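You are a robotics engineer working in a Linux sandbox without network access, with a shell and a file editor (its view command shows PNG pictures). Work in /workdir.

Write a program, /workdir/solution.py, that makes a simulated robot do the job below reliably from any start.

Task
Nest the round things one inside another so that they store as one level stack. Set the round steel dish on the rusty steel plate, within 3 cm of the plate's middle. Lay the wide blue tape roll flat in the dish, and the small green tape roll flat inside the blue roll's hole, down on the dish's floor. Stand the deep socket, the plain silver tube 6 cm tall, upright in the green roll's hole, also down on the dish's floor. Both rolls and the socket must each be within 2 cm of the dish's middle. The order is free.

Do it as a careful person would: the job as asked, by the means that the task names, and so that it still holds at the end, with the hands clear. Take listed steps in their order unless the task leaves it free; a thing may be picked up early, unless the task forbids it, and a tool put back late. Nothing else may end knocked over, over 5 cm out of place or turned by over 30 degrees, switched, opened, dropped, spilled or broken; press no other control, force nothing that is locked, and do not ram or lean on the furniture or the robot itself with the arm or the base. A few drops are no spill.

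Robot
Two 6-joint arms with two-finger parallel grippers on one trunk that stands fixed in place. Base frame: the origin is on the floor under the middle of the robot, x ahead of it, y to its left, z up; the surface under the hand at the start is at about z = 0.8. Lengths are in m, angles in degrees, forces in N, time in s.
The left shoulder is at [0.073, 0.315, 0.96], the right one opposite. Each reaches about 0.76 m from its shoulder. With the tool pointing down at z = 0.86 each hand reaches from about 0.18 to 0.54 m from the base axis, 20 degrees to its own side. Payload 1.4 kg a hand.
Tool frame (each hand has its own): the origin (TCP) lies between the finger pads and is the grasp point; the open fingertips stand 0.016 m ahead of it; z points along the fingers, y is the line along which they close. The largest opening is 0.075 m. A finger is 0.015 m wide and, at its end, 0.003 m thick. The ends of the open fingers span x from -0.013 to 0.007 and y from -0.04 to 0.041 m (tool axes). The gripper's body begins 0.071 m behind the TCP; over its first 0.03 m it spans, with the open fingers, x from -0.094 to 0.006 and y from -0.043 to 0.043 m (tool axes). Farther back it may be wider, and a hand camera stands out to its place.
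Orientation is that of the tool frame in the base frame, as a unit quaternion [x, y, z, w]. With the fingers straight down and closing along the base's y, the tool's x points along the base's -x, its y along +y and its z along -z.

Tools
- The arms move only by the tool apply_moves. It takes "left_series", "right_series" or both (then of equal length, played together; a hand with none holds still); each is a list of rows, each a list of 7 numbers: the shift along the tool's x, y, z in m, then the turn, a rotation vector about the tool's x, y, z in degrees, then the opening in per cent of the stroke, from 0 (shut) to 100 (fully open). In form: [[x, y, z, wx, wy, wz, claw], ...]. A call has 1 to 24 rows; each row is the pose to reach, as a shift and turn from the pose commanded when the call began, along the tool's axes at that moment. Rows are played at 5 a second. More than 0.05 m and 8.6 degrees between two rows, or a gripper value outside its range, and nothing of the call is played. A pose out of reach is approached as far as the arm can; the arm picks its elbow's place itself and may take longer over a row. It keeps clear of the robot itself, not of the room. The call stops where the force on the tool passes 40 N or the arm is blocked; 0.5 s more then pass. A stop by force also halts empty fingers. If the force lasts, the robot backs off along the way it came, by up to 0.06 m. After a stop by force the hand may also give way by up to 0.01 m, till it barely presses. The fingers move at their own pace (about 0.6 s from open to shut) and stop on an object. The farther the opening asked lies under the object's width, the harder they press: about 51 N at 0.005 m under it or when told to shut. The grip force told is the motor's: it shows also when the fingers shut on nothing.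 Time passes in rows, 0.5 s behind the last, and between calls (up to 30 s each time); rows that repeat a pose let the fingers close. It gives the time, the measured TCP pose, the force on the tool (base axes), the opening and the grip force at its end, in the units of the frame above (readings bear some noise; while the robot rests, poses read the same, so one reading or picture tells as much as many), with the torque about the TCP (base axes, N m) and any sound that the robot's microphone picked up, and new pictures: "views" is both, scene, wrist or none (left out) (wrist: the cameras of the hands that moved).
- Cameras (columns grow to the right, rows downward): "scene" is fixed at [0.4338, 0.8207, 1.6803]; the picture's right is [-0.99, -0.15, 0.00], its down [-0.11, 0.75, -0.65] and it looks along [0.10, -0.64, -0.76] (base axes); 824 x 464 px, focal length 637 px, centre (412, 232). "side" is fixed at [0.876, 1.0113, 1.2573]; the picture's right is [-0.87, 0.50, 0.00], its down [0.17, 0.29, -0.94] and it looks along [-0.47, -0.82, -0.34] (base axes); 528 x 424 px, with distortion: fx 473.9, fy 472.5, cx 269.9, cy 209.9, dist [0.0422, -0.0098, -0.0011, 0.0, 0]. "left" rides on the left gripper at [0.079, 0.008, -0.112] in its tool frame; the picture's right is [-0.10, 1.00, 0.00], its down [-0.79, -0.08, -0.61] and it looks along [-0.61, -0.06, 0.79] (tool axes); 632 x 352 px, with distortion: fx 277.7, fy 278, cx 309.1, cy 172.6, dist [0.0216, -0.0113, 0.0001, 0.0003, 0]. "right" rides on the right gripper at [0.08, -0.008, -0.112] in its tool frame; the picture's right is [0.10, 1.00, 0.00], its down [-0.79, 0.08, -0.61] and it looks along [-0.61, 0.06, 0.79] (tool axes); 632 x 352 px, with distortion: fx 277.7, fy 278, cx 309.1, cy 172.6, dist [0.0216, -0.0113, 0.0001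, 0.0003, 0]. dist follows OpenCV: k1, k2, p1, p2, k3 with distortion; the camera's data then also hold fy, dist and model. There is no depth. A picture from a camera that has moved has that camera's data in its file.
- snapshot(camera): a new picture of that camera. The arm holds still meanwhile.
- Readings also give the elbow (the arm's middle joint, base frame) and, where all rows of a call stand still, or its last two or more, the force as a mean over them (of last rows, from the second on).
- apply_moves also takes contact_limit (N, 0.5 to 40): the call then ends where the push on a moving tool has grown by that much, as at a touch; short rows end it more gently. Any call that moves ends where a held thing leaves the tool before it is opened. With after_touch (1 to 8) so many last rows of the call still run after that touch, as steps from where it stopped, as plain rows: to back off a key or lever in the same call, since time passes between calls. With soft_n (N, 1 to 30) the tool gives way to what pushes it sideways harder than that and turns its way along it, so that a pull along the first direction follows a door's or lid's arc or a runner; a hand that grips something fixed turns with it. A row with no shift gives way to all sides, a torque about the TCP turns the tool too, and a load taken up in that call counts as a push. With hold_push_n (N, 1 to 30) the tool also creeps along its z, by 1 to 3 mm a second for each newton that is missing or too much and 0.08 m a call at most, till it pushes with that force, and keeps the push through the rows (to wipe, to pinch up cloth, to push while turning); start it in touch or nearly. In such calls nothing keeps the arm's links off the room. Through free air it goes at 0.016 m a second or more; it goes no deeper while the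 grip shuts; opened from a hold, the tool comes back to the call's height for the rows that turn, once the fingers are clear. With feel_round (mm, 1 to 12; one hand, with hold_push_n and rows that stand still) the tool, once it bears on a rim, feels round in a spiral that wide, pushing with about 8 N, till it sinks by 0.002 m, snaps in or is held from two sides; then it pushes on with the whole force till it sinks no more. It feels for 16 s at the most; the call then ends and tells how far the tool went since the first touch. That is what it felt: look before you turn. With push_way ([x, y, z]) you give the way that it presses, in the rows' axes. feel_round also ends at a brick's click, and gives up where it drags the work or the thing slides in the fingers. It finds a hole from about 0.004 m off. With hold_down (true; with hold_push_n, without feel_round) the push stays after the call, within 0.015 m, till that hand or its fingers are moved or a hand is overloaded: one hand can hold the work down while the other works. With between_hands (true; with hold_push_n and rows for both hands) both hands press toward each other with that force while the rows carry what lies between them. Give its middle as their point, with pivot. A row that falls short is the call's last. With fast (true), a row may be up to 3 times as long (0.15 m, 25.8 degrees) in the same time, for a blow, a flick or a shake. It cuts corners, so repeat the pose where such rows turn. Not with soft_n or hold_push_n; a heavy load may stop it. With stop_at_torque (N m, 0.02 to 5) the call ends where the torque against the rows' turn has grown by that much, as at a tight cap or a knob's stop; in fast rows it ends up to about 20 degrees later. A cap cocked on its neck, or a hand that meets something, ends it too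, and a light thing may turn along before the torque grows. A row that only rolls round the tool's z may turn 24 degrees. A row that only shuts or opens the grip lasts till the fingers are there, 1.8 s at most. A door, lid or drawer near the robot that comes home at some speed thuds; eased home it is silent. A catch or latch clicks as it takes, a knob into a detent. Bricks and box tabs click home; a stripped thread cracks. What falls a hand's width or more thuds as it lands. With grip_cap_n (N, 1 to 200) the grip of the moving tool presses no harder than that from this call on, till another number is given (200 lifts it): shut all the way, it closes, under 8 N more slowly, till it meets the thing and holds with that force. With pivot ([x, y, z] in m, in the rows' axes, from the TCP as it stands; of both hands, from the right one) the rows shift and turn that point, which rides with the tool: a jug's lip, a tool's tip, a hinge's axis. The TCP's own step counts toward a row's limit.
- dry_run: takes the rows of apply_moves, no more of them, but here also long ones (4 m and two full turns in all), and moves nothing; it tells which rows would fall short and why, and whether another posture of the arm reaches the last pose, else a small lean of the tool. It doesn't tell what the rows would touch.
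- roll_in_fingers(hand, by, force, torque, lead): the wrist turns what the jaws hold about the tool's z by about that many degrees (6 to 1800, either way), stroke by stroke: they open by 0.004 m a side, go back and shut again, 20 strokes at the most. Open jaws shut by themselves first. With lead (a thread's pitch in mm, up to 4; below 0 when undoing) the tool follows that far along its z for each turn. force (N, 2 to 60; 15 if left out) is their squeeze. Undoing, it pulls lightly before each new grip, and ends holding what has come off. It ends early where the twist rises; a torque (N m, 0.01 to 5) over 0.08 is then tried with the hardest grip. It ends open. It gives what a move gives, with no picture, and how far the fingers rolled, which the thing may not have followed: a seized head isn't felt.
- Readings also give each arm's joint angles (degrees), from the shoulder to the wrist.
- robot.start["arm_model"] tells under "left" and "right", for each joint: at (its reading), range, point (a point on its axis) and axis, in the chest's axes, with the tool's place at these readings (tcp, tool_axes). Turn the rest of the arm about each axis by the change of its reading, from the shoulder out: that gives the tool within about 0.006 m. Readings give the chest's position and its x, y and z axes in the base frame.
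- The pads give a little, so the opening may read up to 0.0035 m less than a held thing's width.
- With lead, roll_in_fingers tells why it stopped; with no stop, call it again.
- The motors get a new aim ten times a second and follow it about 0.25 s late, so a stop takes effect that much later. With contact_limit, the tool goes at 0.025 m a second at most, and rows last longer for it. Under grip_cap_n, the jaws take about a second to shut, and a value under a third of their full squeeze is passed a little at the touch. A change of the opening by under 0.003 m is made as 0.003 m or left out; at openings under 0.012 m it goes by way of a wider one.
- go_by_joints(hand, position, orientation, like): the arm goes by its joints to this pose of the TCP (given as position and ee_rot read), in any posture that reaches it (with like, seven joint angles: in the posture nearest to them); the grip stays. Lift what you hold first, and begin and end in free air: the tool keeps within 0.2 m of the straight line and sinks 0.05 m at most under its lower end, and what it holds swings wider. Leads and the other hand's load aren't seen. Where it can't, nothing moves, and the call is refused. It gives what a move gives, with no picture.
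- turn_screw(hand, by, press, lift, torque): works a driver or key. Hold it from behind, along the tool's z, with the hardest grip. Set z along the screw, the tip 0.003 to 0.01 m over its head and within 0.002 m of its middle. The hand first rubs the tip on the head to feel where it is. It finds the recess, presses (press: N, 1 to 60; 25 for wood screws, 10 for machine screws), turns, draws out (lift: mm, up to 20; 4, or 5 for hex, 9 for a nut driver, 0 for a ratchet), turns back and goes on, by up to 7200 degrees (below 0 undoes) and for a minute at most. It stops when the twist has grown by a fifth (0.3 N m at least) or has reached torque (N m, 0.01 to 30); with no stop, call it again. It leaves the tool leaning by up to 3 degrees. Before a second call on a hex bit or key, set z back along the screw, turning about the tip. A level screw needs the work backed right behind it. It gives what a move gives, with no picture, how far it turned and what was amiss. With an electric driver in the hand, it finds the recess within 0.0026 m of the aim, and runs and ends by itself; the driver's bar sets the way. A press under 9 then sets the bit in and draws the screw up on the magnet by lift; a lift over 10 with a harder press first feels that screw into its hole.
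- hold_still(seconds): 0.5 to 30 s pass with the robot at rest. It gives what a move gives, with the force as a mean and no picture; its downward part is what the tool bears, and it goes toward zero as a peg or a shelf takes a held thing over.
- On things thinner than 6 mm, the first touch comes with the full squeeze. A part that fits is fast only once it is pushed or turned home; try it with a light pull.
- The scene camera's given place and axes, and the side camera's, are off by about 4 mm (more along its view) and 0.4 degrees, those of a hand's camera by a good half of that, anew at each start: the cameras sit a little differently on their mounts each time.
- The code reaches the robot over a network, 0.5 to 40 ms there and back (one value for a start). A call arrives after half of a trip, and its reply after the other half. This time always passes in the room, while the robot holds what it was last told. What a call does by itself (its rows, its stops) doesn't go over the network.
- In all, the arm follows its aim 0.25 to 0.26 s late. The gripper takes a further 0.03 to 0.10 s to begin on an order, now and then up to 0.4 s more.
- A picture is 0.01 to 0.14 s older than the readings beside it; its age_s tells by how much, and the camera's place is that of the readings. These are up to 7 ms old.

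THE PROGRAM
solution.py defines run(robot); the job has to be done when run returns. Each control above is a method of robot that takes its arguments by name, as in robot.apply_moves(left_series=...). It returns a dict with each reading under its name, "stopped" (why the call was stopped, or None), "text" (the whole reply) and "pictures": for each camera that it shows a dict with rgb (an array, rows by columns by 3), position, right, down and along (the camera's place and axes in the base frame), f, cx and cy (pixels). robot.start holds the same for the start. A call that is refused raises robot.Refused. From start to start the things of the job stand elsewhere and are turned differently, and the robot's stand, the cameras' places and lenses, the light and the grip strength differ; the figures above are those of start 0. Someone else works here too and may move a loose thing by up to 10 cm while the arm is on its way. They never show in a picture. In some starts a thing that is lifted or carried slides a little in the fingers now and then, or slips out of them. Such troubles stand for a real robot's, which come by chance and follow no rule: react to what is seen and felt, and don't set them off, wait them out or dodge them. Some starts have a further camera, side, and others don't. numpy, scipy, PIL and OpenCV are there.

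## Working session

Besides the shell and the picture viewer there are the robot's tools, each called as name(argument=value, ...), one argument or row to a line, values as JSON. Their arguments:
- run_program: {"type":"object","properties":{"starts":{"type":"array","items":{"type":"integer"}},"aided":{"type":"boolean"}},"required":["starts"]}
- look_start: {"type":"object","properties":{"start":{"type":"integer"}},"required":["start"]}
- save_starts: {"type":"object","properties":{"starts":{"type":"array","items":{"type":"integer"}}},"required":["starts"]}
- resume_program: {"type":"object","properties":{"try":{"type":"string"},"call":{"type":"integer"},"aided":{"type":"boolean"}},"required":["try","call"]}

Start 0 reads:
t: 0.0
left_position: [0.2635, 0.5936, 0.8873]
left_ee_rot: [-0.002, 1.0, 0.009, 0.001]
left_contact_force: [0.8, 0.1, -0.6]
left_torque: [0.02, -0.03, -0.01]
left_width: 0.0751
left_grip_force: 0.1
left_joint angles: [-49.6, 26.5, 0.0, 93.0, 59.6, 90.5, -49.4]
left_elbow: [0.149, 0.4049, 1.1959]
right_position: [0.3986, -0.299, 0.8844]
right_ee_rot: [-0.003, 1.0, 0.003, 0.003]
right_contact_force: [-0.2, 0.1, -0.5]
right_torque: [0.0, 0.0, 0.0]
right_width: 0.0751
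right_grip_force: 0.0
right_joint angles: [0.0, 26.8, 0.0, 93.2, 59.7, 89.7, -0.3]
right_elbow: [0.1991, -0.3001, 1.1961]
chest position: [0.0, -0.0001, 0.96]
chest axes: [[1.0, 0.0, 0.0], [0.0, 1.0, 0.0], [0.0, 0.0, 1.0]]
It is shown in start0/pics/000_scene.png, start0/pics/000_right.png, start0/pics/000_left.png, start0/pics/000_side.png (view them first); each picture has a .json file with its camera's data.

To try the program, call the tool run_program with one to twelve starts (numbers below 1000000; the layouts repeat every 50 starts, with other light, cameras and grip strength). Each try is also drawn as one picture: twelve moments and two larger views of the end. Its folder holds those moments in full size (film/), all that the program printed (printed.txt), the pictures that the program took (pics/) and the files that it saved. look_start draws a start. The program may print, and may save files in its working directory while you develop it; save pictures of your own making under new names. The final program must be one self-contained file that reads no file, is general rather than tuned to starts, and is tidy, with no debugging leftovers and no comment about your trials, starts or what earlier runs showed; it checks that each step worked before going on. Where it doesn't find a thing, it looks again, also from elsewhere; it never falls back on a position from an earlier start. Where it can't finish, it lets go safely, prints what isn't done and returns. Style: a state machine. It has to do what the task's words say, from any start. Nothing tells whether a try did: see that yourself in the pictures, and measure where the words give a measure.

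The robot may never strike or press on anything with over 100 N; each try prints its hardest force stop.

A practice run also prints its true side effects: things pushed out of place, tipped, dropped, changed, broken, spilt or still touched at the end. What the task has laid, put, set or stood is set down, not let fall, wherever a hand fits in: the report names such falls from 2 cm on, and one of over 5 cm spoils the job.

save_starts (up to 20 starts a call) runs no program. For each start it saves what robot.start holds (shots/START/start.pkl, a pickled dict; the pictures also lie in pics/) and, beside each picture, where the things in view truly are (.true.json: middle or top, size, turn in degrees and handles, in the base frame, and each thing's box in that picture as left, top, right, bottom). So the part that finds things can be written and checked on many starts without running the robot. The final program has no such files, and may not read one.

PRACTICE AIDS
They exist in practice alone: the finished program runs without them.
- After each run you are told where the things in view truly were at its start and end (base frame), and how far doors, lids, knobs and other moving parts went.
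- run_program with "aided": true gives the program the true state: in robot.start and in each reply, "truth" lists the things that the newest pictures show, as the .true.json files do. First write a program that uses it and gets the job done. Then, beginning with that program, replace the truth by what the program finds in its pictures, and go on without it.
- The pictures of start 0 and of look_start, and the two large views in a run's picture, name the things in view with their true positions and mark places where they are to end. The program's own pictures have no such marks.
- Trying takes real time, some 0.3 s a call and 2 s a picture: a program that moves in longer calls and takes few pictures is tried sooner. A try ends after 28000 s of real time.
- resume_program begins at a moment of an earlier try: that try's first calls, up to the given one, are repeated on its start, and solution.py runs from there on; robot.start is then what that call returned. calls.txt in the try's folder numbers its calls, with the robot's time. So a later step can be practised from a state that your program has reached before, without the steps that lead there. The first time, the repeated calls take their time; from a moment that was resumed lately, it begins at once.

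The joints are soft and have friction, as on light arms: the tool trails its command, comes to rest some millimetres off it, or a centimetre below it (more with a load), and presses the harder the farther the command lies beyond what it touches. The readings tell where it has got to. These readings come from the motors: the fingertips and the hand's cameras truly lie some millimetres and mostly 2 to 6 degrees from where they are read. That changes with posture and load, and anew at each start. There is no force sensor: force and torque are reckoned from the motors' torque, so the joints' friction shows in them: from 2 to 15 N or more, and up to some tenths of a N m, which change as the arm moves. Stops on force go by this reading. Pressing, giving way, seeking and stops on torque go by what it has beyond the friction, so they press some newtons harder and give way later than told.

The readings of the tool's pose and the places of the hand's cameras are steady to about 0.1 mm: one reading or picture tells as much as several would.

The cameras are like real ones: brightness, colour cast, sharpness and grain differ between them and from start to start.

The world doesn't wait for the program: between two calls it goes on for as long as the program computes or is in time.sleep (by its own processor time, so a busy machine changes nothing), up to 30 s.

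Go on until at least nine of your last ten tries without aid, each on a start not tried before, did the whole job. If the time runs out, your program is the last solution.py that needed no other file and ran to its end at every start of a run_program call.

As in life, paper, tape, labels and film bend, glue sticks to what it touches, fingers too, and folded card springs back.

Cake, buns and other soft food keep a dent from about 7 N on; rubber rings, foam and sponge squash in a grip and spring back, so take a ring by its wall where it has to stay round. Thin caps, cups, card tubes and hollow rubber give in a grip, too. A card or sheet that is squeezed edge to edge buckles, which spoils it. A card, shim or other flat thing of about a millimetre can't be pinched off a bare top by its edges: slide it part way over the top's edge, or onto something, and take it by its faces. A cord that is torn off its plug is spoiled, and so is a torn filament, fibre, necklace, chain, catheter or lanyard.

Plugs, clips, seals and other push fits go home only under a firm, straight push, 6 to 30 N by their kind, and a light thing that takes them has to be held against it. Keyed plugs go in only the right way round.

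```bash
cd /workdir; ls -laR . | head -50; cat start0/pics/*.json; nproc; free -g; python3 -V; python3 -c "import cv2, scipy, numpy; print(cv2.__version__, scipy.__version__, numpy.__version__)"; pip list 2>/dev/null
```

```text
.:
total 16
drwxr-xr-x  4 agent agent 4096 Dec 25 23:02 .
drwxr-xr-x 22 root  root  4096 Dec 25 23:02 ..
drwxr-xr-x  2 agent agent 4096 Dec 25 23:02 pics
drwxr-xr-x  3 agent agent 4096 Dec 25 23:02 start0

./pics:
total 8
drwxr-xr-x 2 agent agent 4096 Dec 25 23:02 .
drwxr-xr-x 4 agent agent 4096 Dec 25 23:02 ..

./start0:
total 12
drwxr-xr-x 3 agent agent 4096 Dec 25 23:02 .
drwxr-xr-x 4 agent agent 4096 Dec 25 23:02 ..
drwxr-xr-x 2 agent agent 4096 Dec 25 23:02 pics

./start0/pics:
total 1584
drwxr-xr-x 2 agent agent   4096 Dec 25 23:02 .
drwxr-xr-x 3 agent agent   4096 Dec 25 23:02 ..
-rw-r--r-- 1 agent agent    276 Jan  1  1970 000_left.json
-rw-r--r-- 1 agent agent 255669 Jan  1  1970 000_left.png
-rw-r--r-- 1 agent agent    277 Jan  1  1970 000_right.json
-rw-r--r-- 1 agent agent 322052 Jan  1  1970 000_right.png
-rw-r--r-- 1 agent agent    198 Jan  1  1970 000_scene.json
-rw-r--r-- 1 agent agent 625862 Jan  1  1970 000_scene.png
-rw-r--r-- 1 agent agent    271 Jan  1  1970 000_side.json
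-rw-r--r-- 1 agent agent 388413 Jan  1  1970 000_side.png
{"position": [0.1832, 0.6002, 0.9995], "right": [0.0947, 0.9954, 0.0165], "down": [0.7858, -0.085, 0.6126], "along": [0.6113, -0.0451, -0.7902], "f": 277.7, "cx": 309.1, "cy": 172.6, "fy": 278.0, "dist": [0.0216, -0.0113, 0.0001, 0.0003, 0], "model": "radial", "age_s": 0.019}{"position": [0.3188, -0.3078, 0.9961], "right": [-0.1017, 0.9948, 0.0039], "down": [0.7829, 0.0776, 0.6174], "along": [0.6139, 0.0658, -0.7866], "f": 277.7, "cx": 309.1, "cy": 172.6, "fy": 278.0, "dist": [0.0216, -0.0113, 0.0001, 0.0003, 0], "model": "radial", "age_s": 0.035}{"position": [0.4338, 0.8207, 1.6803], "right": [-0.9892, -0.1465, 0.0], "down": [-0.1113, 0.7516, -0.6502], "along": [0.0952, -0.6432, -0.7598], "f": 637.4, "cx": 412.0, "cy": 232.0, "age_s": 0.03}{"position": [0.876, 1.0113, 1.2573], "right": [-0.8677, 0.497, 0.0], "down": [0.1672, 0.2919, -0.9417], "along": [-0.468, -0.8172, -0.3364], "f": 473.9, "cx": 269.9, "cy": 209.9, "fy": 472.5, "dist": [0.0422, -0.0098, -0.0011, 0.0, 0], "model": "radial", "age_s": 0.044}2
               total        used        free      shared  buff/cache   available
Mem:               3           0           3           0           0           3
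Swap:              0           0           0
Python 3.13.15
4.12.0 1.16.1 2.3.5
```

View /workdir/start0/pics/000_scene.png

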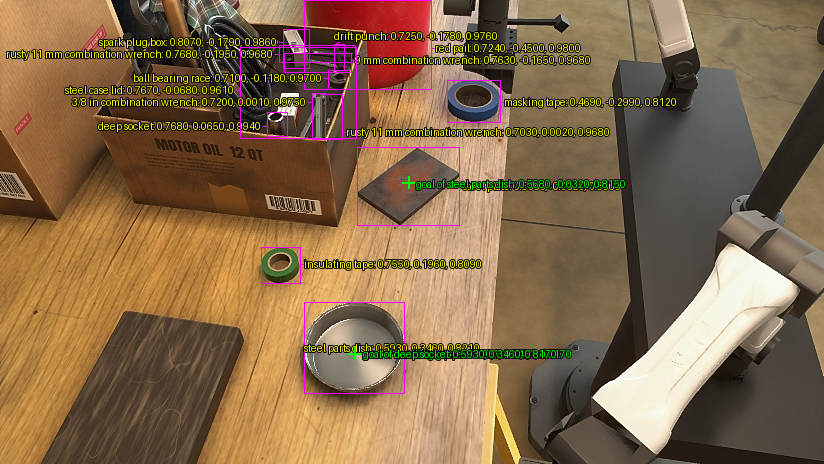

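View /workdir/start0/pics/000_right.png

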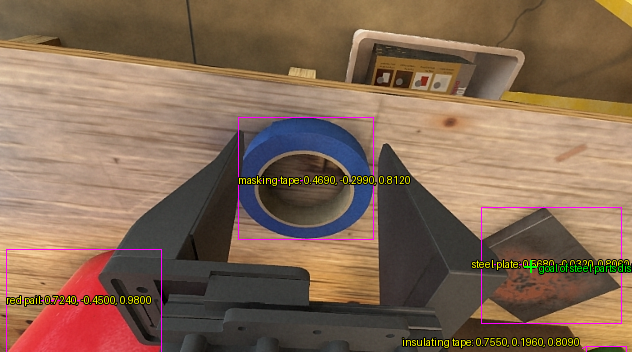

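View /workdir/start0/pics/000_left.png

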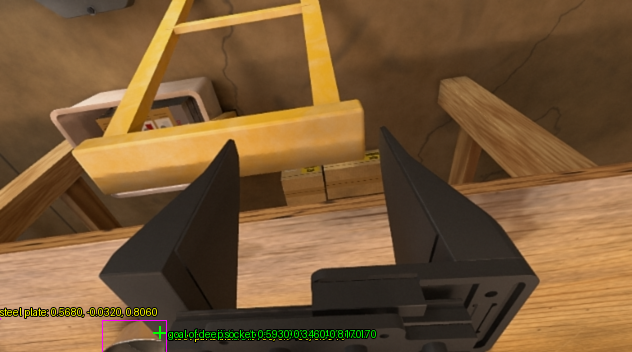

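View /workdir/start0/pics/000_side.png

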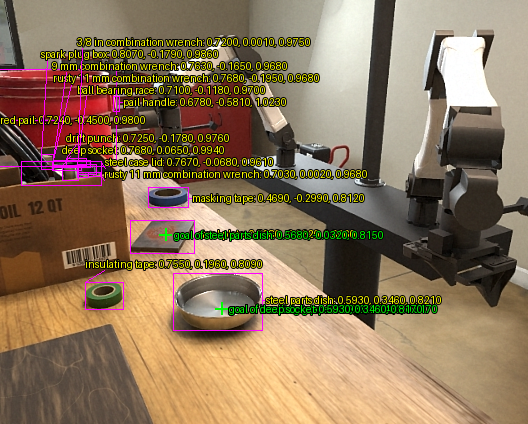

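save_starts(
  starts=[0,1,2,3,4,5,6,7,8,9,10,11,12,13,14,15,16,17,18,19],
)

```text
shots/0: start.pkl, pics/000_scene.true.json, pics/000_right.true.json, pics/000_left.true.json, pics/000_side.true.json
shots/1: start.pkl, pics/000_scene.true.json, pics/000_right.true.json, pics/000_left.true.json, pics/000_side.true.json
shots/2: start.pkl, pics/000_scene.true.json, pics/000_right.true.json, pics/000_left.true.json, pics/000_side.true.json
shots/3: start.pkl, pics/000_scene.true.json, pics/000_right.true.json, pics/000_left.true.json, pics/000_side.true.json
shots/4: start.pkl, pics/000_scene.true.json, pics/000_right.true.json, pics/000_left.true.json, pics/000_side.true.json
shots/5: start.pkl, pics/000_scene.true.json, pics/000_right.true.json, pics/000_left.true.json, pics/000_side.true.json
shots/6: start.pkl, pics/000_scene.true.json, pics/000_right.true.json, pics/000_left.true.json, pics/000_side.true.json
shots/7: start.pkl, pics/000_scene.true.json, pics/000_right.true.json, pics/000_left.true.json, pics/000_side.true.json
shots/8: start.pkl, pics/000_scene.true.json, pics/000_right.true.json, pics/000_left.true.json, pics/000_side.true.json
shots/9: start.pkl, pics/000_scene.true.json, pics/000_right.true.json, pics/000_left.true.json, pics/000_side.true.json
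shots/10: start.pkl, pics/000_scene.true.json, pics/000_right.true.json, pics/000_left.true.json, pics/000_side.true.json
shots/11: start.pkl, pics/000_scene.true.json, pics/000_right.true.json, pics/000_left.true.json, pics/000_side.true.json
shots/12: start.pkl, pics/000_scene.true.json, pics/000_right.true.json, pics/000_left.true.json, pics/000_side.true.json
shots/13: start.pkl, pics/000_scene.true.json, pics/000_right.true.json, pics/000_left.true.json, pics/000_side.true.json
shots/14: start.pkl, pics/000_scene.true.json, pics/000_right.true.json, pics/000_left.true.json, pics/000_side.true.json
shots/15: start.pkl, pics/000_scene.true.json, pics/000_right.true.json, pics/000_left.true.json, pics/000_side.true.json
shots/16: start.pkl, pics/000_scene.true.json, pics/000_right.true.json, pics/000_left.true.json, pics/000_side.true.json
shots/17: start.pkl, pics/000_scene.true.json, pics/000_right.true.json, pics/000_left.true.json, pics/000_side.true.json
shots/18: start.pkl, pics/000_scene.true.json, pics/000_right.true.json, pics/000_left.true.json, pics/000_side.true.json
shots/19: start.pkl, pics/000_scene.true.json, pics/000_right.true.json, pics/000_left.true.json, pics/000_side.true.json
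```

```bash
cd /workdir; ls -R shots/0; cat shots/0/pics/000_scene.true.json; python3 -c "
import pickle
d=pickle.load(open('shots/0/start.pkl','rb'))
for k,v in d.items():
    if k=='pictures':
        for c,p in v.items(): print(c,{a:(b if a!='rgb' else b.shape) for a,b in p.items()})
    else: print(k,repr(v))
"
```

```text
shots/0:
pics
start.pkl

shots/0/pics:
000_left.json
000_left.png
000_left.true.json
000_right.json
000_right.png
000_right.true.json
000_scene.json
000_scene.png
000_scene.true.json
000_side.json
000_side.png
000_side.true.json
{"time_s": 0.0, "things": [{"name": "steel parts dish", "centre": [0.593, 0.346, 0.821], "size": [0.15, 0.146, 0.042], "yaw": -159.0, "tilt": 0, "foot_top_z": [0.8, 0.842], "box": [304, 302, 404, 393]}, {"name": "steel plate", "centre": [0.568, -0.032, 0.806], "size": [0.17, 0.11, 0.012], "yaw": 57.0, "tilt": 0, "foot_top_z": [0.8, 0.812], "box": [357, 147, 459, 225]}, {"name": "masking tape", "centre": [0.469, -0.299, 0.812], "size": [0.112, 0.112, 0.025], "yaw": -59.0, "tilt": 0, "foot_top_z": [0.8, 0.825], "box": [447, 80, 500, 122]}, {"name": "insulating tape", "centre": [0.755, 0.196, 0.809], "size": [0.062, 0.062, 0.019], "yaw": -165.0, "tilt": 0, "foot_top_z": [0.8, 0.819], "box": [261, 247, 300, 283]}, {"name": "deep socket", "centre": [0.768, 0.065, 0.994], "size": [0.025, 0.025, 0.06], "yaw": -90.0, "tilt": 0, "foot_top_z": [0.964, 1.024], "box": [267, 112, 287, 136]}, {"name": "drift punch", "centre": [0.725, -0.178, 0.976], "size": [0.08, 0.01, 0.01], "yaw": -70.0, "tilt": 1, "foot_top_z": [0.97, 0.982], "box": [334, 44, 344, 70]}, {"name": "red pail", "centre": [0.724, -0.45, 0.98], "size": [0.294, 0.312, 0.361], "yaw": -90.0, "tilt": 0, "foot_top_z": [0.8, 1.161], "box": [304, 0, 431, 89]}, {"name": "ball bearing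 race", "centre": [0.71, -0.118, 0.97], "size": [0.04, 0.039, 0.012], "yaw": -90.0, "tilt": 0, "foot_top_z": [0.964, 0.976], "box": [328, 70, 349, 89]}, {"name": "rusty 11 mm combination wrench", "centre": [0.768, -0.195, 0.968], "size": [0.153, 0.022, 0.007], "yaw": -2.0, "tilt": 0, "foot_top_z": [0.964, 0.971], "box": [279, 45, 355, 62]}, {"name": "9 mm combination wrench", "centre": [0.763, -0.165, 0.968], "size": [0.133, 0.02, 0.007], "yaw": -10.0, "tilt": 0, "foot_top_z": [0.964, 0.971], "box": [284, 53, 351, 72]}, {"name": "pail handle", "centre": [0.678, -0.581, 1.023], "handles": [[0.672, -0.598, 1.013]], "moves": "turns", "axis": [-0.95, 0.33, 0.0], "pivot": [0.724, -0.45, 1.098], "now": -0.0, "shut_open": [0.0, 237.0]}, {"name": "rusty 11 mm combination wrench", "centre": [0.703, 0.002, 0.968], "size": [0.153, 0.022, 0.007], "yaw": -88.0, "tilt": 0, "foot_top_z": [0.964, 0.971], "box": [321, 94, 342, 139]}, {"name": "spark plug box", "centre": [0.807, -0.179, 0.986], "size": [0.08, 0.026, 0.03], "yaw": -60.0, "tilt": 3, "foot_top_z": [0.97, 1.002], "box": [283, 29, 309, 68]}, {"name": "steel case lid", "centre": [0.767, -0.068, 0.961], "handles": [[0.69, -0.068, 0.961]], "moves": "turns", "axis": [0.0, 1.0, 0.0], "pivot": [0.845, -0.068, 0.96], "now": -0.0, "shut_open": [0.0, 100.0], "box": [240, 47, 356, 138]}, {"name": "3/8 in combination wrench", "centre": [0.72, 0.001, 0.975], "size": [0.138, 0.02, 0.007], "yaw": -76.0, "tilt": 0, "foot_top_z": [0.971, 0.978], "box": [312, 93, 325, 139]}]}stopped None
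text 't: 0.0\nleft_position: [0.2635, 0.5936, 0.8873]\nleft_ee_rot: [-0.002, 1.0, 0.009, 0.001]\nleft_contact_force: [0.8, 0.1, -0.6]\nleft_torque: [0.02, -0.03, -0.01]\nleft_width: 0.0751\nleft_grip_force: 0.1\nleft_joint angles: [-49.6, 26.5, 0.0, 93.0, 59.6, 90.5, -49.4]\nleft_elbow: [0.149, 0.4049, 1.1959]\nright_position: [0.3986, -0.299, 0.8844]\nright_ee_rot: [-0.003, 1.0, 0.003, 0.003]\nright_contact_force: [-0.2, 0.1, -0.5]\nright_torque: [0.0, 0.0, 0.0]\nright_width: 0.0751\nright_grip_force: 0.0\nright_joint angles: [0.0, 26.8, 0.0, 93.2, 59.7, 89.7, -0.3]\nright_elbow: [0.1991, -0.3001, 1.1961]\nchest position: [0.0, -0.0001, 0.96]\nchest axes: [[1.0, 0.0, 0.0], [0.0, 1.0, 0.0], [0.0, 0.0, 1.0]]'
t 0.0
left_position [0.2635, 0.5936, 0.8873]
left_ee_rot [-0.002, 1.0, 0.009, 0.001]
left_contact_force [0.8, 0.1, -0.6]
left_torque [0.02, -0.03, -0.01]
left_width 0.0751
left_grip_force 0.1
left_joint angles [-49.6, 26.5, 0.0, 93.0, 59.6, 90.5, -49.4]
left_elbow [0.149, 0.4049, 1.1959]
right_position [0.3986, -0.299, 0.8844]
right_ee_rot [-0.003, 1.0, 0.003, 0.003]
right_contact_force [-0.2, 0.1, -0.5]
right_torque [0.0, 0.0, 0.0]
right_width 0.0751
right_grip_force 0.0
right_joint angles [0.0, 26.8, 0.0, 93.2, 59.7, 89.7, -0.3]
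right_elbow [0.1991, -0.3001, 1.1961]
chest position [0.0, -0.0001, 0.96]
chest axes [[1.0, 0.0, 0.0], [0.0, 1.0, 0.0], [0.0, 0.0, 1.0]]
scene {'position': array([0.4338, 0.8207, 1.6803]), 'right': array([-0.9892, -0.1465,  0.    ]), 'down': array([-0.1113,  0.7516, -0.6502]), 'along': array([ 0.0952, -0.6432, -0.7598]), 'f': 637.4, 'cx': 412.0, 'cy': 232.0, 'age_s': 0.03, 'rgb': (464, 824, 3)}
right {'position': array([ 0.3188, -0.3078,  0.9961]), 'right': array([-0.1017,  0.9948,  0.0039]), 'down': array([0.7829, 0.0776, 0.6174]), 'along': array([ 0.6139,  0.0658, -0.7866]), 'f': 277.7, 'cx': 309.1, 'cy': 172.6, 'fy': 278.0, 'dist': array([ 0.0216, -0.0113,  0.0001,  0.0003,  0.    ]), 'model': 'radial', 'age_s': 0.035, 'rgb': (352, 632, 3)}
left {'position': array([0.1832, 0.6002, 0.9995]), 'right': array([0.0947, 0.9954, 0.0165]), 'down': array([ 0.7858, -0.085 ,  0.6126]), 'along': array([ 0.6113, -0.0451, -0.7902]), 'f': 277.7, 'cx': 309.1, 'cy': 172.6, 'fy': 278.0, 'dist': array([ 0.0216, -0.0113,  0.0001,  0.0003,  0.    ]), 'model': 'radial', 'age_s': 0.019, 'rgb': (352, 632, 3)}
side {'position': array([0.876 , 1.0113, 1.2573]), 'right': array([-0.8677,  0.497 ,  0.    ]), 'down': array([ 0.1672,  0.2919, -0.9417]), 'along': array([-0.468 , -0.8172, -0.3364]), 'f': 473.9, 'cx': 269.9, 'cy': 209.9, 'fy': 472.5, 'dist': array([ 0.0422, -0.0098, -0.0011,  0.    ,  0.    ]), 'model': 'radial', 'age_s': 0.044, 'rgb': (424, 528, 3)}
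arm_model {'left': {'at': [-49.62, 26.52, 0.0, 93.03, 59.64, 90.54, -49.44], 'range': [[-148.0, 173.0], [-88.0, 118.0], [0.0, 0.0], [2.0, 175.0], [-88.0, 88.0], [2.0, 178.0], [-118.0, 118.0]], 'point': [[0.06, 0.3, -0.0409], [0.073, 0.3152, 0.0], [0.073, 0.3152, 0.0], [0.1493, 0.405, 0.2362], [0.3066, 0.5899, 0.1676], [0.3328, 0.6208, 0.0942], [0.3073, 0.5913, 0.0583]], 'axis': [[0.0, 0.0, -1.0], [-0.7618, 0.6478, 0.0], [0.0, 0.0, 0.0], [-0.7618, 0.6478, 0.0], [-0.7618, 0.6478, 0.0], [0.6477, 0.7617, 0.0141], [-0.0019, -0.0169, 0.9999]], 'slides': [False, False, False, False, False, False, False], 'tcp': [0.2635, 0.5934, -0.0728], 'tool_axes': [[-1.0, -0.0033, -0.0019], [-0.0033, 0.9999, 0.0169], [0.0019, 0.0169, -0.9999]]}, 'right': {'at': [0.02, 26.82, 0.0, 93.21, 59.65, 89.7, -0.27], 'range': [[-148.0, 173.0], [-88.0, 118.0], [0.0, 0.0], [2.0, 175.0], [-88.0, 88.0], [2.0, 178.0], [-118.0, 118.0]], 'point': [[0.06, -0.3, -0.0409], [0.08, -0.3, 0.0], [0.08, -0.3, 0.0], [0.1991, -0.2999, 0.2356], [0.4412, -0.2998, 0.1649], [0.4812, -0.2998, 0.0912], [0.4418, -0.2997, 0.0556]], 'axis': [[0.0, 0.0, 1.0], [-0.0004, 1.0, 0.0], [0.0, 0.0, 0.0], [-0.0004, 1.0, 0.0], [-0.0004, 1.0, 0.0], [-1.0, -0.0004, -0.0055], [0.0055, 0.0053, -1.0]], 'slides': [False, False, False, False, False, False, False], 'tcp': [0.3986, -0.2992, -0.0756], 'tool_axes': [[-1.0, -0.0051, -0.0056], [-0.0051, 1.0, 0.0053], [0.0055, 0.0053, -1.0]]}}
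```

save_starts(
  starts=[20,21,22,23,24,25,26,27,28,29,30,31,32,33,34,35,36,37,38,39],
)

```text
shots/20: start.pkl, pics/000_scene.true.json, pics/000_right.true.json, pics/000_left.true.json, pics/000_side.true.json
shots/21: start.pkl, pics/000_scene.true.json, pics/000_right.true.json, pics/000_left.true.json, pics/000_side.true.json
shots/22: start.pkl, pics/000_scene.true.json, pics/000_right.true.json, pics/000_left.true.json, pics/000_side.true.json
shots/23: start.pkl, pics/000_scene.true.json, pics/000_right.true.json, pics/000_left.true.json, pics/000_side.true.json
shots/24: start.pkl, pics/000_scene.true.json, pics/000_right.true.json, pics/000_left.true.json, pics/000_side.true.json
shots/25: start.pkl, pics/000_scene.true.json, pics/000_right.true.json, pics/000_left.true.json, pics/000_side.true.json
shots/26: start.pkl, pics/000_scene.true.json, pics/000_right.true.json, pics/000_left.true.json, pics/000_side.true.json
shots/27: start.pkl, pics/000_scene.true.json, pics/000_right.true.json, pics/000_left.true.json, pics/000_side.true.json
shots/28: start.pkl, pics/000_scene.true.json, pics/000_right.true.json, pics/000_left.true.json, pics/000_side.true.json
shots/29: start.pkl, pics/000_scene.true.json, pics/000_right.true.json, pics/000_left.true.json, pics/000_side.true.json
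shots/30: start.pkl, pics/000_scene.true.json, pics/000_right.true.json, pics/000_left.true.json, pics/000_side.true.json
shots/31: start.pkl, pics/000_scene.true.json, pics/000_right.true.json, pics/000_left.true.json, pics/000_side.true.json
shots/32: start.pkl, pics/000_scene.true.json, pics/000_right.true.json, pics/000_left.true.json, pics/000_side.true.json
shots/33: start.pkl, pics/000_scene.true.json, pics/000_right.true.json, pics/000_left.true.json, pics/000_side.true.json
shots/34: start.pkl, pics/000_scene.true.json, pics/000_right.true.json, pics/000_left.true.json, pics/000_side.true.json
shots/35: start.pkl, pics/000_scene.true.json, pics/000_right.true.json, pics/000_left.true.json, pics/000_side.true.json
shots/36: start.pkl, pics/000_scene.true.json, pics/000_right.true.json, pics/000_left.true.json, pics/000_side.true.json
shots/37: start.pkl, pics/000_scene.true.json, pics/000_right.true.json, pics/000_left.true.json, pics/000_side.true.json
shots/38: start.pkl, pics/000_scene.true.json, pics/000_right.true.json, pics/000_left.true.json, pics/000_side.true.json
shots/39: start.pkl, pics/000_scene.true.json, pics/000_right.true.json, pics/000_left.true.json, pics/000_side.true.json
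```

```bash
cd /workdir; cat > tab.py <<'E'
import json,pickle,glob,os
import numpy as np
for s in sorted(int(x) for x in os.listdir('shots')):
    d=pickle.load(open(f'shots/{s}/start.pkl','rb'))
    T={}
    for f in glob.glob(f'shots/{s}/pics/*.true.json'):
        for t in json.load(open(f))['things']: T.setdefault(t['name'],t)
    print(s,list(d['pictures']), d['left_position'],d['right_position'],d['chest position'], d['pictures']['scene']['position'],d['pictures']['scene']['f'])
    for n in ['steel parts dish','steel plate','masking tape','insulating tape','deep socket']:
        t=T.get(n)
        print('    ',n,t and (t['centre'],t['size'],t['yaw'],t['tilt'],t['foot_top_z']))
    if s<3: print('   ',list(T))
E
python3 tab.py | head -130
```

```text
0 ['scene', 'right', 'left', 'side'] [0.2635, 0.5936, 0.8873] [0.3986, -0.299, 0.8844] [0.0, -0.0001, 0.96] [0.4338 0.8207 1.6803] 637.4
     steel parts dish ([0.593, 0.346, 0.821], [0.15, 0.146, 0.042], -159.0, 0, [0.8, 0.842])
     steel plate ([0.568, -0.032, 0.806], [0.17, 0.11, 0.012], 57.0, 0, [0.8, 0.812])
     masking tape ([0.469, -0.299, 0.812], [0.112, 0.112, 0.025], -59.0, 0, [0.8, 0.825])
     insulating tape ([0.755, 0.196, 0.809], [0.062, 0.062, 0.019], -165.0, 0, [0.8, 0.819])
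     deep socket ([0.768, 0.065, 0.994], [0.025, 0.025, 0.06], -90.0, 0, [0.964, 1.024])
    ['steel parts dish', 'steel plate', 'masking tape', 'insulating tape', 'deep socket', 'drift punch', 'red pail', 'ball bearing race', 'rusty 11 mm combination wrench', '9 mm combination wrench', 'pail handle', 'spark plug box', 'steel case lid', '3/8 in combination wrench']
1 ['scene', 'right', 'left', 'side'] [0.3977, 0.3032, 0.8849] [0.3985, -0.3009, 0.8839] [-0.0002, 0.0, 0.96] [1.0712 0.0111 1.5175] 613.1
     steel parts dish ([0.423, 0.243, 0.821], [0.15, 0.146, 0.042], -42.0, 0, [0.8, 0.842])
     steel plate ([0.439, -0.015, 0.806], [0.17, 0.11, 0.012], -94.0, 0, [0.8, 0.812])
     masking tape ([0.469, -0.205, 0.812], [0.112, 0.112, 0.025], -26.0, 0, [0.8, 0.825])
     insulating tape ([0.621, 0.205, 0.809], [0.062, 0.062, 0.019], -112.0, 0, [0.8, 0.819])
     deep socket ([0.718, 0.065, 0.994], [0.025, 0.025, 0.06], -90.0, 0, [0.964, 1.024])
    ['steel parts dish', 'steel plate', 'masking tape', 'insulating tape', 'deep socket', 'drift punch', 'red pail', 'ball bearing race', 'rusty 11 mm combination wrench', '9 mm combination wrench', 'spark plug box', 'steel case lid', '3/8 in combination wrench', '10 mm combination wrench']
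2 ['scene', 'right', 'left', 'side'] [0.3978, 0.2998, 0.8853] [0.3082, -0.2995, 0.885] [-0.0002, -0.0, 0.96] [1.2287 0.72   2.201 ] 637.4
     steel parts dish ([0.544, 0.235, 0.821], [0.15, 0.146, 0.042], 49.0, 0, [0.8, 0.842])
     steel plate ([0.362, -0.054, 0.806], [0.17, 0.11, 0.012], -145.0, 0, [0.8, 0.812])
     masking tape ([0.42, -0.22, 0.812], [0.112, 0.112, 0.025], -90.0, 0, [0.8, 0.825])
     insulating tape ([0.752, 0.242, 0.809], [0.062, 0.062, 0.019], -57.0, 0, [0.8, 0.819])
     deep socket ([0.668, 0.065, 0.994], [0.025, 0.025, 0.06], -90.0, 0, [0.964, 1.024])
    ['steel parts dish', 'steel plate', 'masking tape', 'insulating tape', 'deep socket', 'drift punch', 'red pail', 'ball bearing race', 'rusty 11 mm combination wrench', '3/8 in combination wrench', '10 mm combination wrench', '9 mm combination wrench', 'pail handle', 'rivet tin', 'screw jack']
3 ['scene', 'right', 'left', 'side'] [0.3968, 0.3006, 0.8869] [0.3987, -0.2988, 0.8859] [0.0001, -0.0001, 0.9599] [0.8452 0.7758 1.8652] 637.4
     steel parts dish ([0.425, 0.348, 0.821], [0.15, 0.146, 0.042], -172.0, 0, [0.8, 0.842])
     steel plate ([0.449, 0.07, 0.806], [0.17, 0.11, 0.012], -164.0, 0, [0.8, 0.812])
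     masking tape ([0.423, -0.152, 0.812], [0.112, 0.112, 0.025], 152.0, 0, [0.8, 0.825])
     insulating tape ([0.669, 0.226, 0.809], [0.062, 0.062, 0.019], -59.0, 0, [0.8, 0.819])
     deep socket ([0.718, 0.115, 0.994], [0.025, 0.025, 0.06], -90.0, 0, [0.964, 1.024])
4 ['scene', 'right', 'left', 'side'] [0.3981, 0.2998, 0.8858] [0.398, -0.3009, 0.8846] [-0.0, -0.0001, 0.96] [0.9159 0.1724 1.6614] 487.5
     steel parts dish ([0.436, 0.223, 0.821], [0.15, 0.146, 0.042], 98.0, 0, [0.8, 0.842])
     steel plate ([0.419, -0.06, 0.806], [0.17, 0.11, 0.012], -179.0, 0, [0.8, 0.812])
     masking tape ([0.424, -0.257, 0.812], [0.112, 0.112, 0.025], 58.0, 0, [0.8, 0.825])
     insulating tape ([0.683, 0.269, 0.809], [0.062, 0.062, 0.019], -6.0, 0, [0.8, 0.819])
     deep socket ([0.718, 0.065, 0.994], [0.025, 0.025, 0.06], -90.0, 0, [0.964, 1.024])
5 ['scene', 'right', 'left', 'side'] [0.394, 0.2977, 0.8927] [0.3965, -0.303, 0.8844] [0.0, -0.0, 0.9602] [0.9768 0.4016 1.5882] 556.6
     steel parts dish ([0.47, 0.282, 0.821], [0.15, 0.146, 0.042], 149.0, 0, [0.8, 0.842])
     steel plate ([0.501, -0.087, 0.806], [0.17, 0.11, 0.012], -160.0, 0, [0.8, 0.812])
     masking tape ([0.515, -0.269, 0.812], [0.112, 0.112, 0.025], -164.0, 0, [0.8, 0.825])
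     insulating tape ([0.762, 0.118, 0.809], [0.062, 0.062, 0.019], -134.0, 0, [0.8, 0.819])
     deep socket ([0.718, 0.015, 0.994], [0.025, 0.025, 0.06], -90.0, 0, [0.964, 1.024])
6 ['scene', 'right', 'left', 'side'] [0.3982, 0.3012, 0.8854] [0.3073, -0.3003, 0.8848] [0.0001, -0.0, 0.9601] [0.9946 0.2706 1.6734] 484.0
     steel parts dish ([0.36, 0.412, 0.821], [0.15, 0.146, 0.042], 0.0, 0, [0.8, 0.842])
     steel plate ([0.371, 0.053, 0.806], [0.17, 0.11, 0.012], -60.0, 0, [0.8, 0.812])
     masking tape ([0.33, -0.161, 0.812], [0.112, 0.112, 0.025], -3.0, 0, [0.8, 0.825])
     insulating tape ([0.75, 0.268, 0.809], [0.062, 0.062, 0.019], 63.0, 0, [0.8, 0.819])
     deep socket ([0.668, 0.165, 0.994], [0.025, 0.025, 0.06], -90.0, 0, [0.964, 1.024])
7 ['scene', 'right', 'left', 'side'] [0.2405, 0.6052, 0.8902] [0.3066, -0.3021, 0.8845] [0.0001, 0.0, 0.96] [0.5452 0.8184 1.6801] 637.4
     steel parts dish ([0.517, 0.34, 0.821], [0.15, 0.146, 0.042], -37.0, 0, [0.8, 0.842])
     steel plate ([0.43, 0.022, 0.806], [0.17, 0.11, 0.012], 51.0, 0, [0.8, 0.812])
     masking tape ([0.369, -0.195, 0.812], [0.112, 0.112, 0.025], 35.0, 0, [0.8, 0.825])
     insulating tape ([0.733, 0.239, 0.809], [0.062, 0.062, 0.019], 71.0, 0, [0.8, 0.819])
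     deep socket ([0.668, 0.065, 0.994], [0.025, 0.025, 0.06], -90.0, 0, [0.964, 1.024])
8 ['scene', 'right', 'left', 'side'] [0.3977, 0.302, 0.8872] [0.3993, -0.2999, 0.8858] [-0.0, -0.0001, 0.9599] [1.0366 0.373  1.4732] 579.8
     steel parts dish ([0.434, 0.258, 0.821], [0.15, 0.146, 0.042], 40.0, 0, [0.8, 0.842])
     steel plate ([0.458, -0.041, 0.806], [0.17, 0.11, 0.012], -126.0, 0, [0.8, 0.812])
     masking tape ([0.407, -0.27, 0.812], [0.112, 0.112, 0.025], 163.0, 0, [0.8, 0.825])
     insulating tape ([0.629, 0.273, 0.809], [0.062, 0.062, 0.019], -34.0, 0, [0.8, 0.819])
     deep socket ([0.718, 0.115, 0.994], [0.025, 0.025, 0.06], -90.0, 0, [0.964, 1.024])
9 ['scene', 'right', 'left', 'side'] [0.3968, 0.3019, 0.8849] [0.3056, -0.302, 0.884] [-0.0002, -0.0001, 0.9601] [0.8656 0.5546 1.6401] 519.5
     steel parts dish ([0.383, 0.392, 0.821], [0.15, 0.146, 0.042], 66.0, 0, [0.8, 0.842])
     steel plate ([0.369, 0.129, 0.806], [0.17, 0.11, 0.012], -166.0, 0, [0.8, 0.812])
     masking tape ([0.38, -0.054, 0.812], [0.112, 0.112, 0.025], -122.0, 0, [0.8, 0.825])
     insulating tape ([0.749, 0.251, 0.809], [0.062, 0.062, 0.019], 145.0, 0, [0.8, 0.819])
     deep socket ([0.668, 0.165, 0.994], [0.025, 0.025, 0.06], -90.0, 0, [0.964, 1.024])
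10 ['scene', 'right', 'left', 'side'] [0.3974, 0.3003, 0.8863] [0.3883, -0.2218, 0.8852] [-0.0001, 0.0, 0.9602] [0.6864 0.6089 1.6322] 488.8
     steel parts dish ([0.399, 0.377, 0.821], [0.15, 0.146, 0.042], -23.0, 0, [0.8, 0.842])
     steel plate ([0.314, 0.025, 0.806], [0.17, 0.11, 0.012], -173.0, 0, [0.8, 0.812])
     masking tape ([0.285, -0.183, 0.812], [0.112, 0.112, 0.025], 102.0, 0, [0.8, 0.825])
     insulating tape ([0.699, 0.309, 0.809], [0.062, 0.062, 0.019], -104.0, 0, [0.8, 0.819])
     deep socket ([0.618, 0.115, 0.994], [0.025, 0.025, 0.06], -90.0, 0, [0.964, 1.024])
11 ['scene', 'right', 'left', 'side'] [0.3978, 0.2999, 0.885] [0.3057, -0.3, 0.8843] [0.0002, 0.0, 0.9601] [0.9867 0.0243 1.5621] 501.6
     steel parts dish ([0.394, 0.192, 0.821], [0.15, 0.146, 0.042], -127.0, 0, [0.8, 0.842])
     steel plate ([0.343, -0.011, 0.806], [0.17, 0.11, 0.012], -88.0, 0, [0.8, 0.812])
     masking tape ([0.448, -0.184, 0.812], [0.112, 0.112, 0.025], -4.0, 0, [0.8, 0.825])
     insulating tape ([0.688, 0.182, 0.809], [0.062, 0.062, 0.019], 0.0, 0, [0.8, 0.819])
     deep socket ([0.668, 0.065, 0.994], [0.025, 0.025, 0.06], -90.0, 0, [0.964, 1.024])
12 ['scene', 'right', 'left', 'side'] [0.3977, 0.3, 0.8866] [0.3893, -0.2242, 0.8858] [0.0001, 0.0001, 0.9601] [0.3691 0.7913 1.4031] 637.4
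     steel parts dish ([0.432, 0.33, 0.821], [0.15, 0.146, 0.042], 153.0, 0, [0.8, 0.842])
     steel plate ([0.342, 0.087, 0.806], [0.17, 0.11, 0.012], 160.0, 0, [0.8, 0.812])
     masking tape ([0.323, -0.137, 0.812], [0.112, 0.112, 0.025], -108.0, 0, [0.8, 0.825])
     insulating tape ([0.699, 0.201, 0.809], [0.062, 0.062, 0.019], 170.0, 0, [0.8, 0.819])
     deep socket ([0.618, 0.115, 0.994], [0.025, 0.025, 0.06], -90.0, 0, [0.964, 1.024])
13 ['scene', 'right', 'left', 'side'] [0.3974, 0.3024, 0.885] [0.3061, -0.3003, 0.8843] [-0.0002, -0.0002, 0.9601] [0.9307 0.3821 1.5788] 544.0
     steel parts dish ([0.533, 0.265, 0.821], [0.15, 0.146, 0.042], -108.0, 0, [0.8, 0.842])
     steel plate ([0.449, -0.046, 0.806], [0.17, 0.11, 0.012], 132.0, 0, [0.8, 0.812])
     masking tape ([0.372, -0.317, 0.812], [0.112, 0.112, 0.025], 66.0, 0, [0.8, 0.825])
     insulating tape ([0.729, 0.14, 0.809], [0.062, 0.062, 0.019], 82.0, 0, [0.8, 0.819])
     deep socket ([0.668, 0.065, 0.994], [0.025, 0.025, 0.06], -90.0, 0, [0.964, 1.024])
14 ['scene', 'right', 'left', 'side'] [0.2426, 0.6053, 0.8859] [0.398, -0.2998, 0.8842] [0.0001, 0.0002, 0.96] [0.3165 0.9194 1.5393] 637.4
     steel parts dish ([0.459, 0.335, 0.821], [0.15, 0.146, 0.042], -155.0, 0, [0.8, 0.842])
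     steel plate ([0.408, 0.001, 0.806], [0.17, 0.11, 0.012], -130.0, 0, [0.8, 0.812])
     masking tape ([0.403, -0.255, 0.812], [0.112, 0.112, 0.025], 64.0, 0, [0.8, 0.825])
     insulating tape ([0.732, 0.264, 0.809], [0.062, 0.062, 0.019], 124.0, 0, [0.8, 0.819])
     deep socket ([0.718, 0.065, 0.994], [0.025, 0.025, 0.06], -90.0, 0, [0.964, 1.024])
15 ['scene', 'right', 'left', 'side'] [0.3978, 0.3029, 0.8862] [0.3086, -0.2981, 0.8846] [0.0001, 0.0001, 0.9599] [0.9537 0.1147 1.5652] 484.1
     steel parts dish ([0.454, 0.203, 0.821], [0.15, 0.146, 0.042], -25.0, 0, [0.8, 0.842])
     steel plate ([0.377, -0.027, 0.806], [0.17, 0.11, 0.012], -97.0, 0, [0.8, 0.812])
     masking tape ([0.371, -0.234, 0.812], [0.112, 0.112, 0.025], 32.0, 0, [0.8, 0.825])
     insulating tape ([0.682, 0.161, 0.809], [0.062, 0.062, 0.019], 9.0, 0, [0.8, 0.819])
     deep socket ([0.668, 0.065, 0.994], [0.025, 0.025, 0.06], -90.0, 0, [0.964, 1.024])
16 ['scene', 'right', 'left', 'side'] [0.3964, 0.3024, 0.8855] [0.396, -0.2971, 0.8843] [0.0002, 0.0, 0.96] [1.22   0.2376 1.8712] 637.4
     steel parts dish ([0.543, 0.251, 0.821], [0.15, 0.146, 0.042], 88.0, 0, [0.8, 0.842])
     steel plate ([0.486, 0.014, 0.806], [0.17, 0.11, 0.012], 44.0, 0, [0.8, 0.812])
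     masking tape ([0.473, -0.287, 0.812], [0.112, 0.112, 0.025], 106.0, 0, [0.8, 0.825])
     insulating tape ([0.727, 0.231, 0.809], [0.062, 0.062, 0.019], -82.0, 0, [0.8, 0.819])
     deep socket ([0.768, 0.065, 0.994], [0.025, 0.025, 0.06], -90.0, 0, [0.964, 1.024])
17 ['scene', 'right', 'left', 'side'] [0.3976, 0.3015, 0.8853] [0.3969, -0.3029, 0.8845] [0.0001, 0.0001, 0.96] [1.0038 0.16   1.6587] 566.6
     steel parts dish ([0.48, 0.269, 0.821], [0.15, 0.146, 0.042], -28.0, 0, [0.8, 0.842])
     steel plate ([0.566, -0.082, 0.806], [0.17, 0.11, 0.012], 171.0, 0, [0.8, 0.812])
     masking tape ([0.482, -0.282, 0.812], [0.112, 0.112, 0.025], -77.0, 0, [0.8, 0.825])
     insulating tape ([0.687, 0.325, 0.809], [0.062, 0.062, 0.019], 156.0, 0, [0.8, 0.819])
     deep socket ([0.768, 0.065, 0.994], [0.025, 0.025, 0.06], -90.0, 0, [0.964, 1.024])
18 ['scene', 'right', 'left', 'side'] [0.2355, 0.6087, 0.8863] [0.3977, -0.2996, 0.8856] [-0.0002, -0.0001, 0.9602] [0.0798 0.5524 1.7641] 458.1
     steel parts dish ([0.494, 0.378, 0.821], [0.15, 0.146, 0.042], -113.0, 0, [0.8, 0.842])
     steel plate ([0.511, -0.011, 0.806], [0.17, 0.11, 0.012], -91.0, 0, [0.8, 0.812])
     masking tape ([0.409, -0.248, 0.812], [0.112, 0.112, 0.025], -172.0, 0, [0.8, 0.825])
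     insulating tape ([0.656, 0.2, 0.809], [0.062, 0.062, 0.019], 146.0, 0, [0.8, 0.819])
     deep socket ([0.718, 0.115, 0.994], [0.025, 0.025, 0.06], -90.0, 0, [0.964, 1.024])
19 ['scene', 'right', 'left', 'side'] [0.3967, 0.2994, 0.8871] [0.385, -0.2224, 0.886] [-0.0002, -0.0003, 0.96] [1.2704 0.2405 1.6888] 637.4
     steel parts dish ([0.493, 0.265, 0.821], [0.15, 0.146, 0.042], 1.0, 0, [0.8, 0.842])
     steel plate ([0.299, 0.034, 0.806], [0.17, 0.11, 0.012], 65.0, 0, [0.8, 0.812])
     masking tape ([0.284, -0.211, 0.812], [0.112, 0.112, 0.025], 177.0, 0, [0.8, 0.825])
     insulating tape ([0.65, 0.19, 0.809], [0.062, 0.062, 0.019], -172.0, 0, [0.8, 0.819])
     deep socket ([0.618, 0.115, 0.994], [0.025, 0.025, 0.06], -90.0, 0, [0.964, 1.024])
20 ['scene', 'right', 'left', 'side'] [0.2426, 0.6034, 0.8827] [0.3071, -0.3007, 0.8846] [-0.0, 0.0002, 0.9599] [0.4196 0.8536 1.6176] 637.4
     steel parts dish ([0.481, 0.344, 0.821], [0.15, 0.146, 0.042], 119.0, 0, [0.8, 0.842])
     steel plate ([0.423, 0.014, 0.806], [0.17, 0.11, 0.012], -92.0, 0, [0.8, 0.812])
     masking tape ([0.371, -0.24, 0.812], [0.112, 0.112, 0.025], -175.0, 0, [0.8, 0.825])
     insulating tape ([0.752, 0.188, 0.809], [0.062, 0.062, 0.019], -171.0, 0, [0.8, 0.819])
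     deep socket ([0.668, 0.065, 0.994], [0.025, 0.025, 0.06], -90.0, 0, [0.964, 1.024])
21 ['scene', 'right', 'left', 'side'] [0.2443, 0.602, 0.8783] [0.3956, -0.299, 0.8842] [0.0, 0.0001, 0.9598] [0.0789 0.6161 1.6966] 459.3
```

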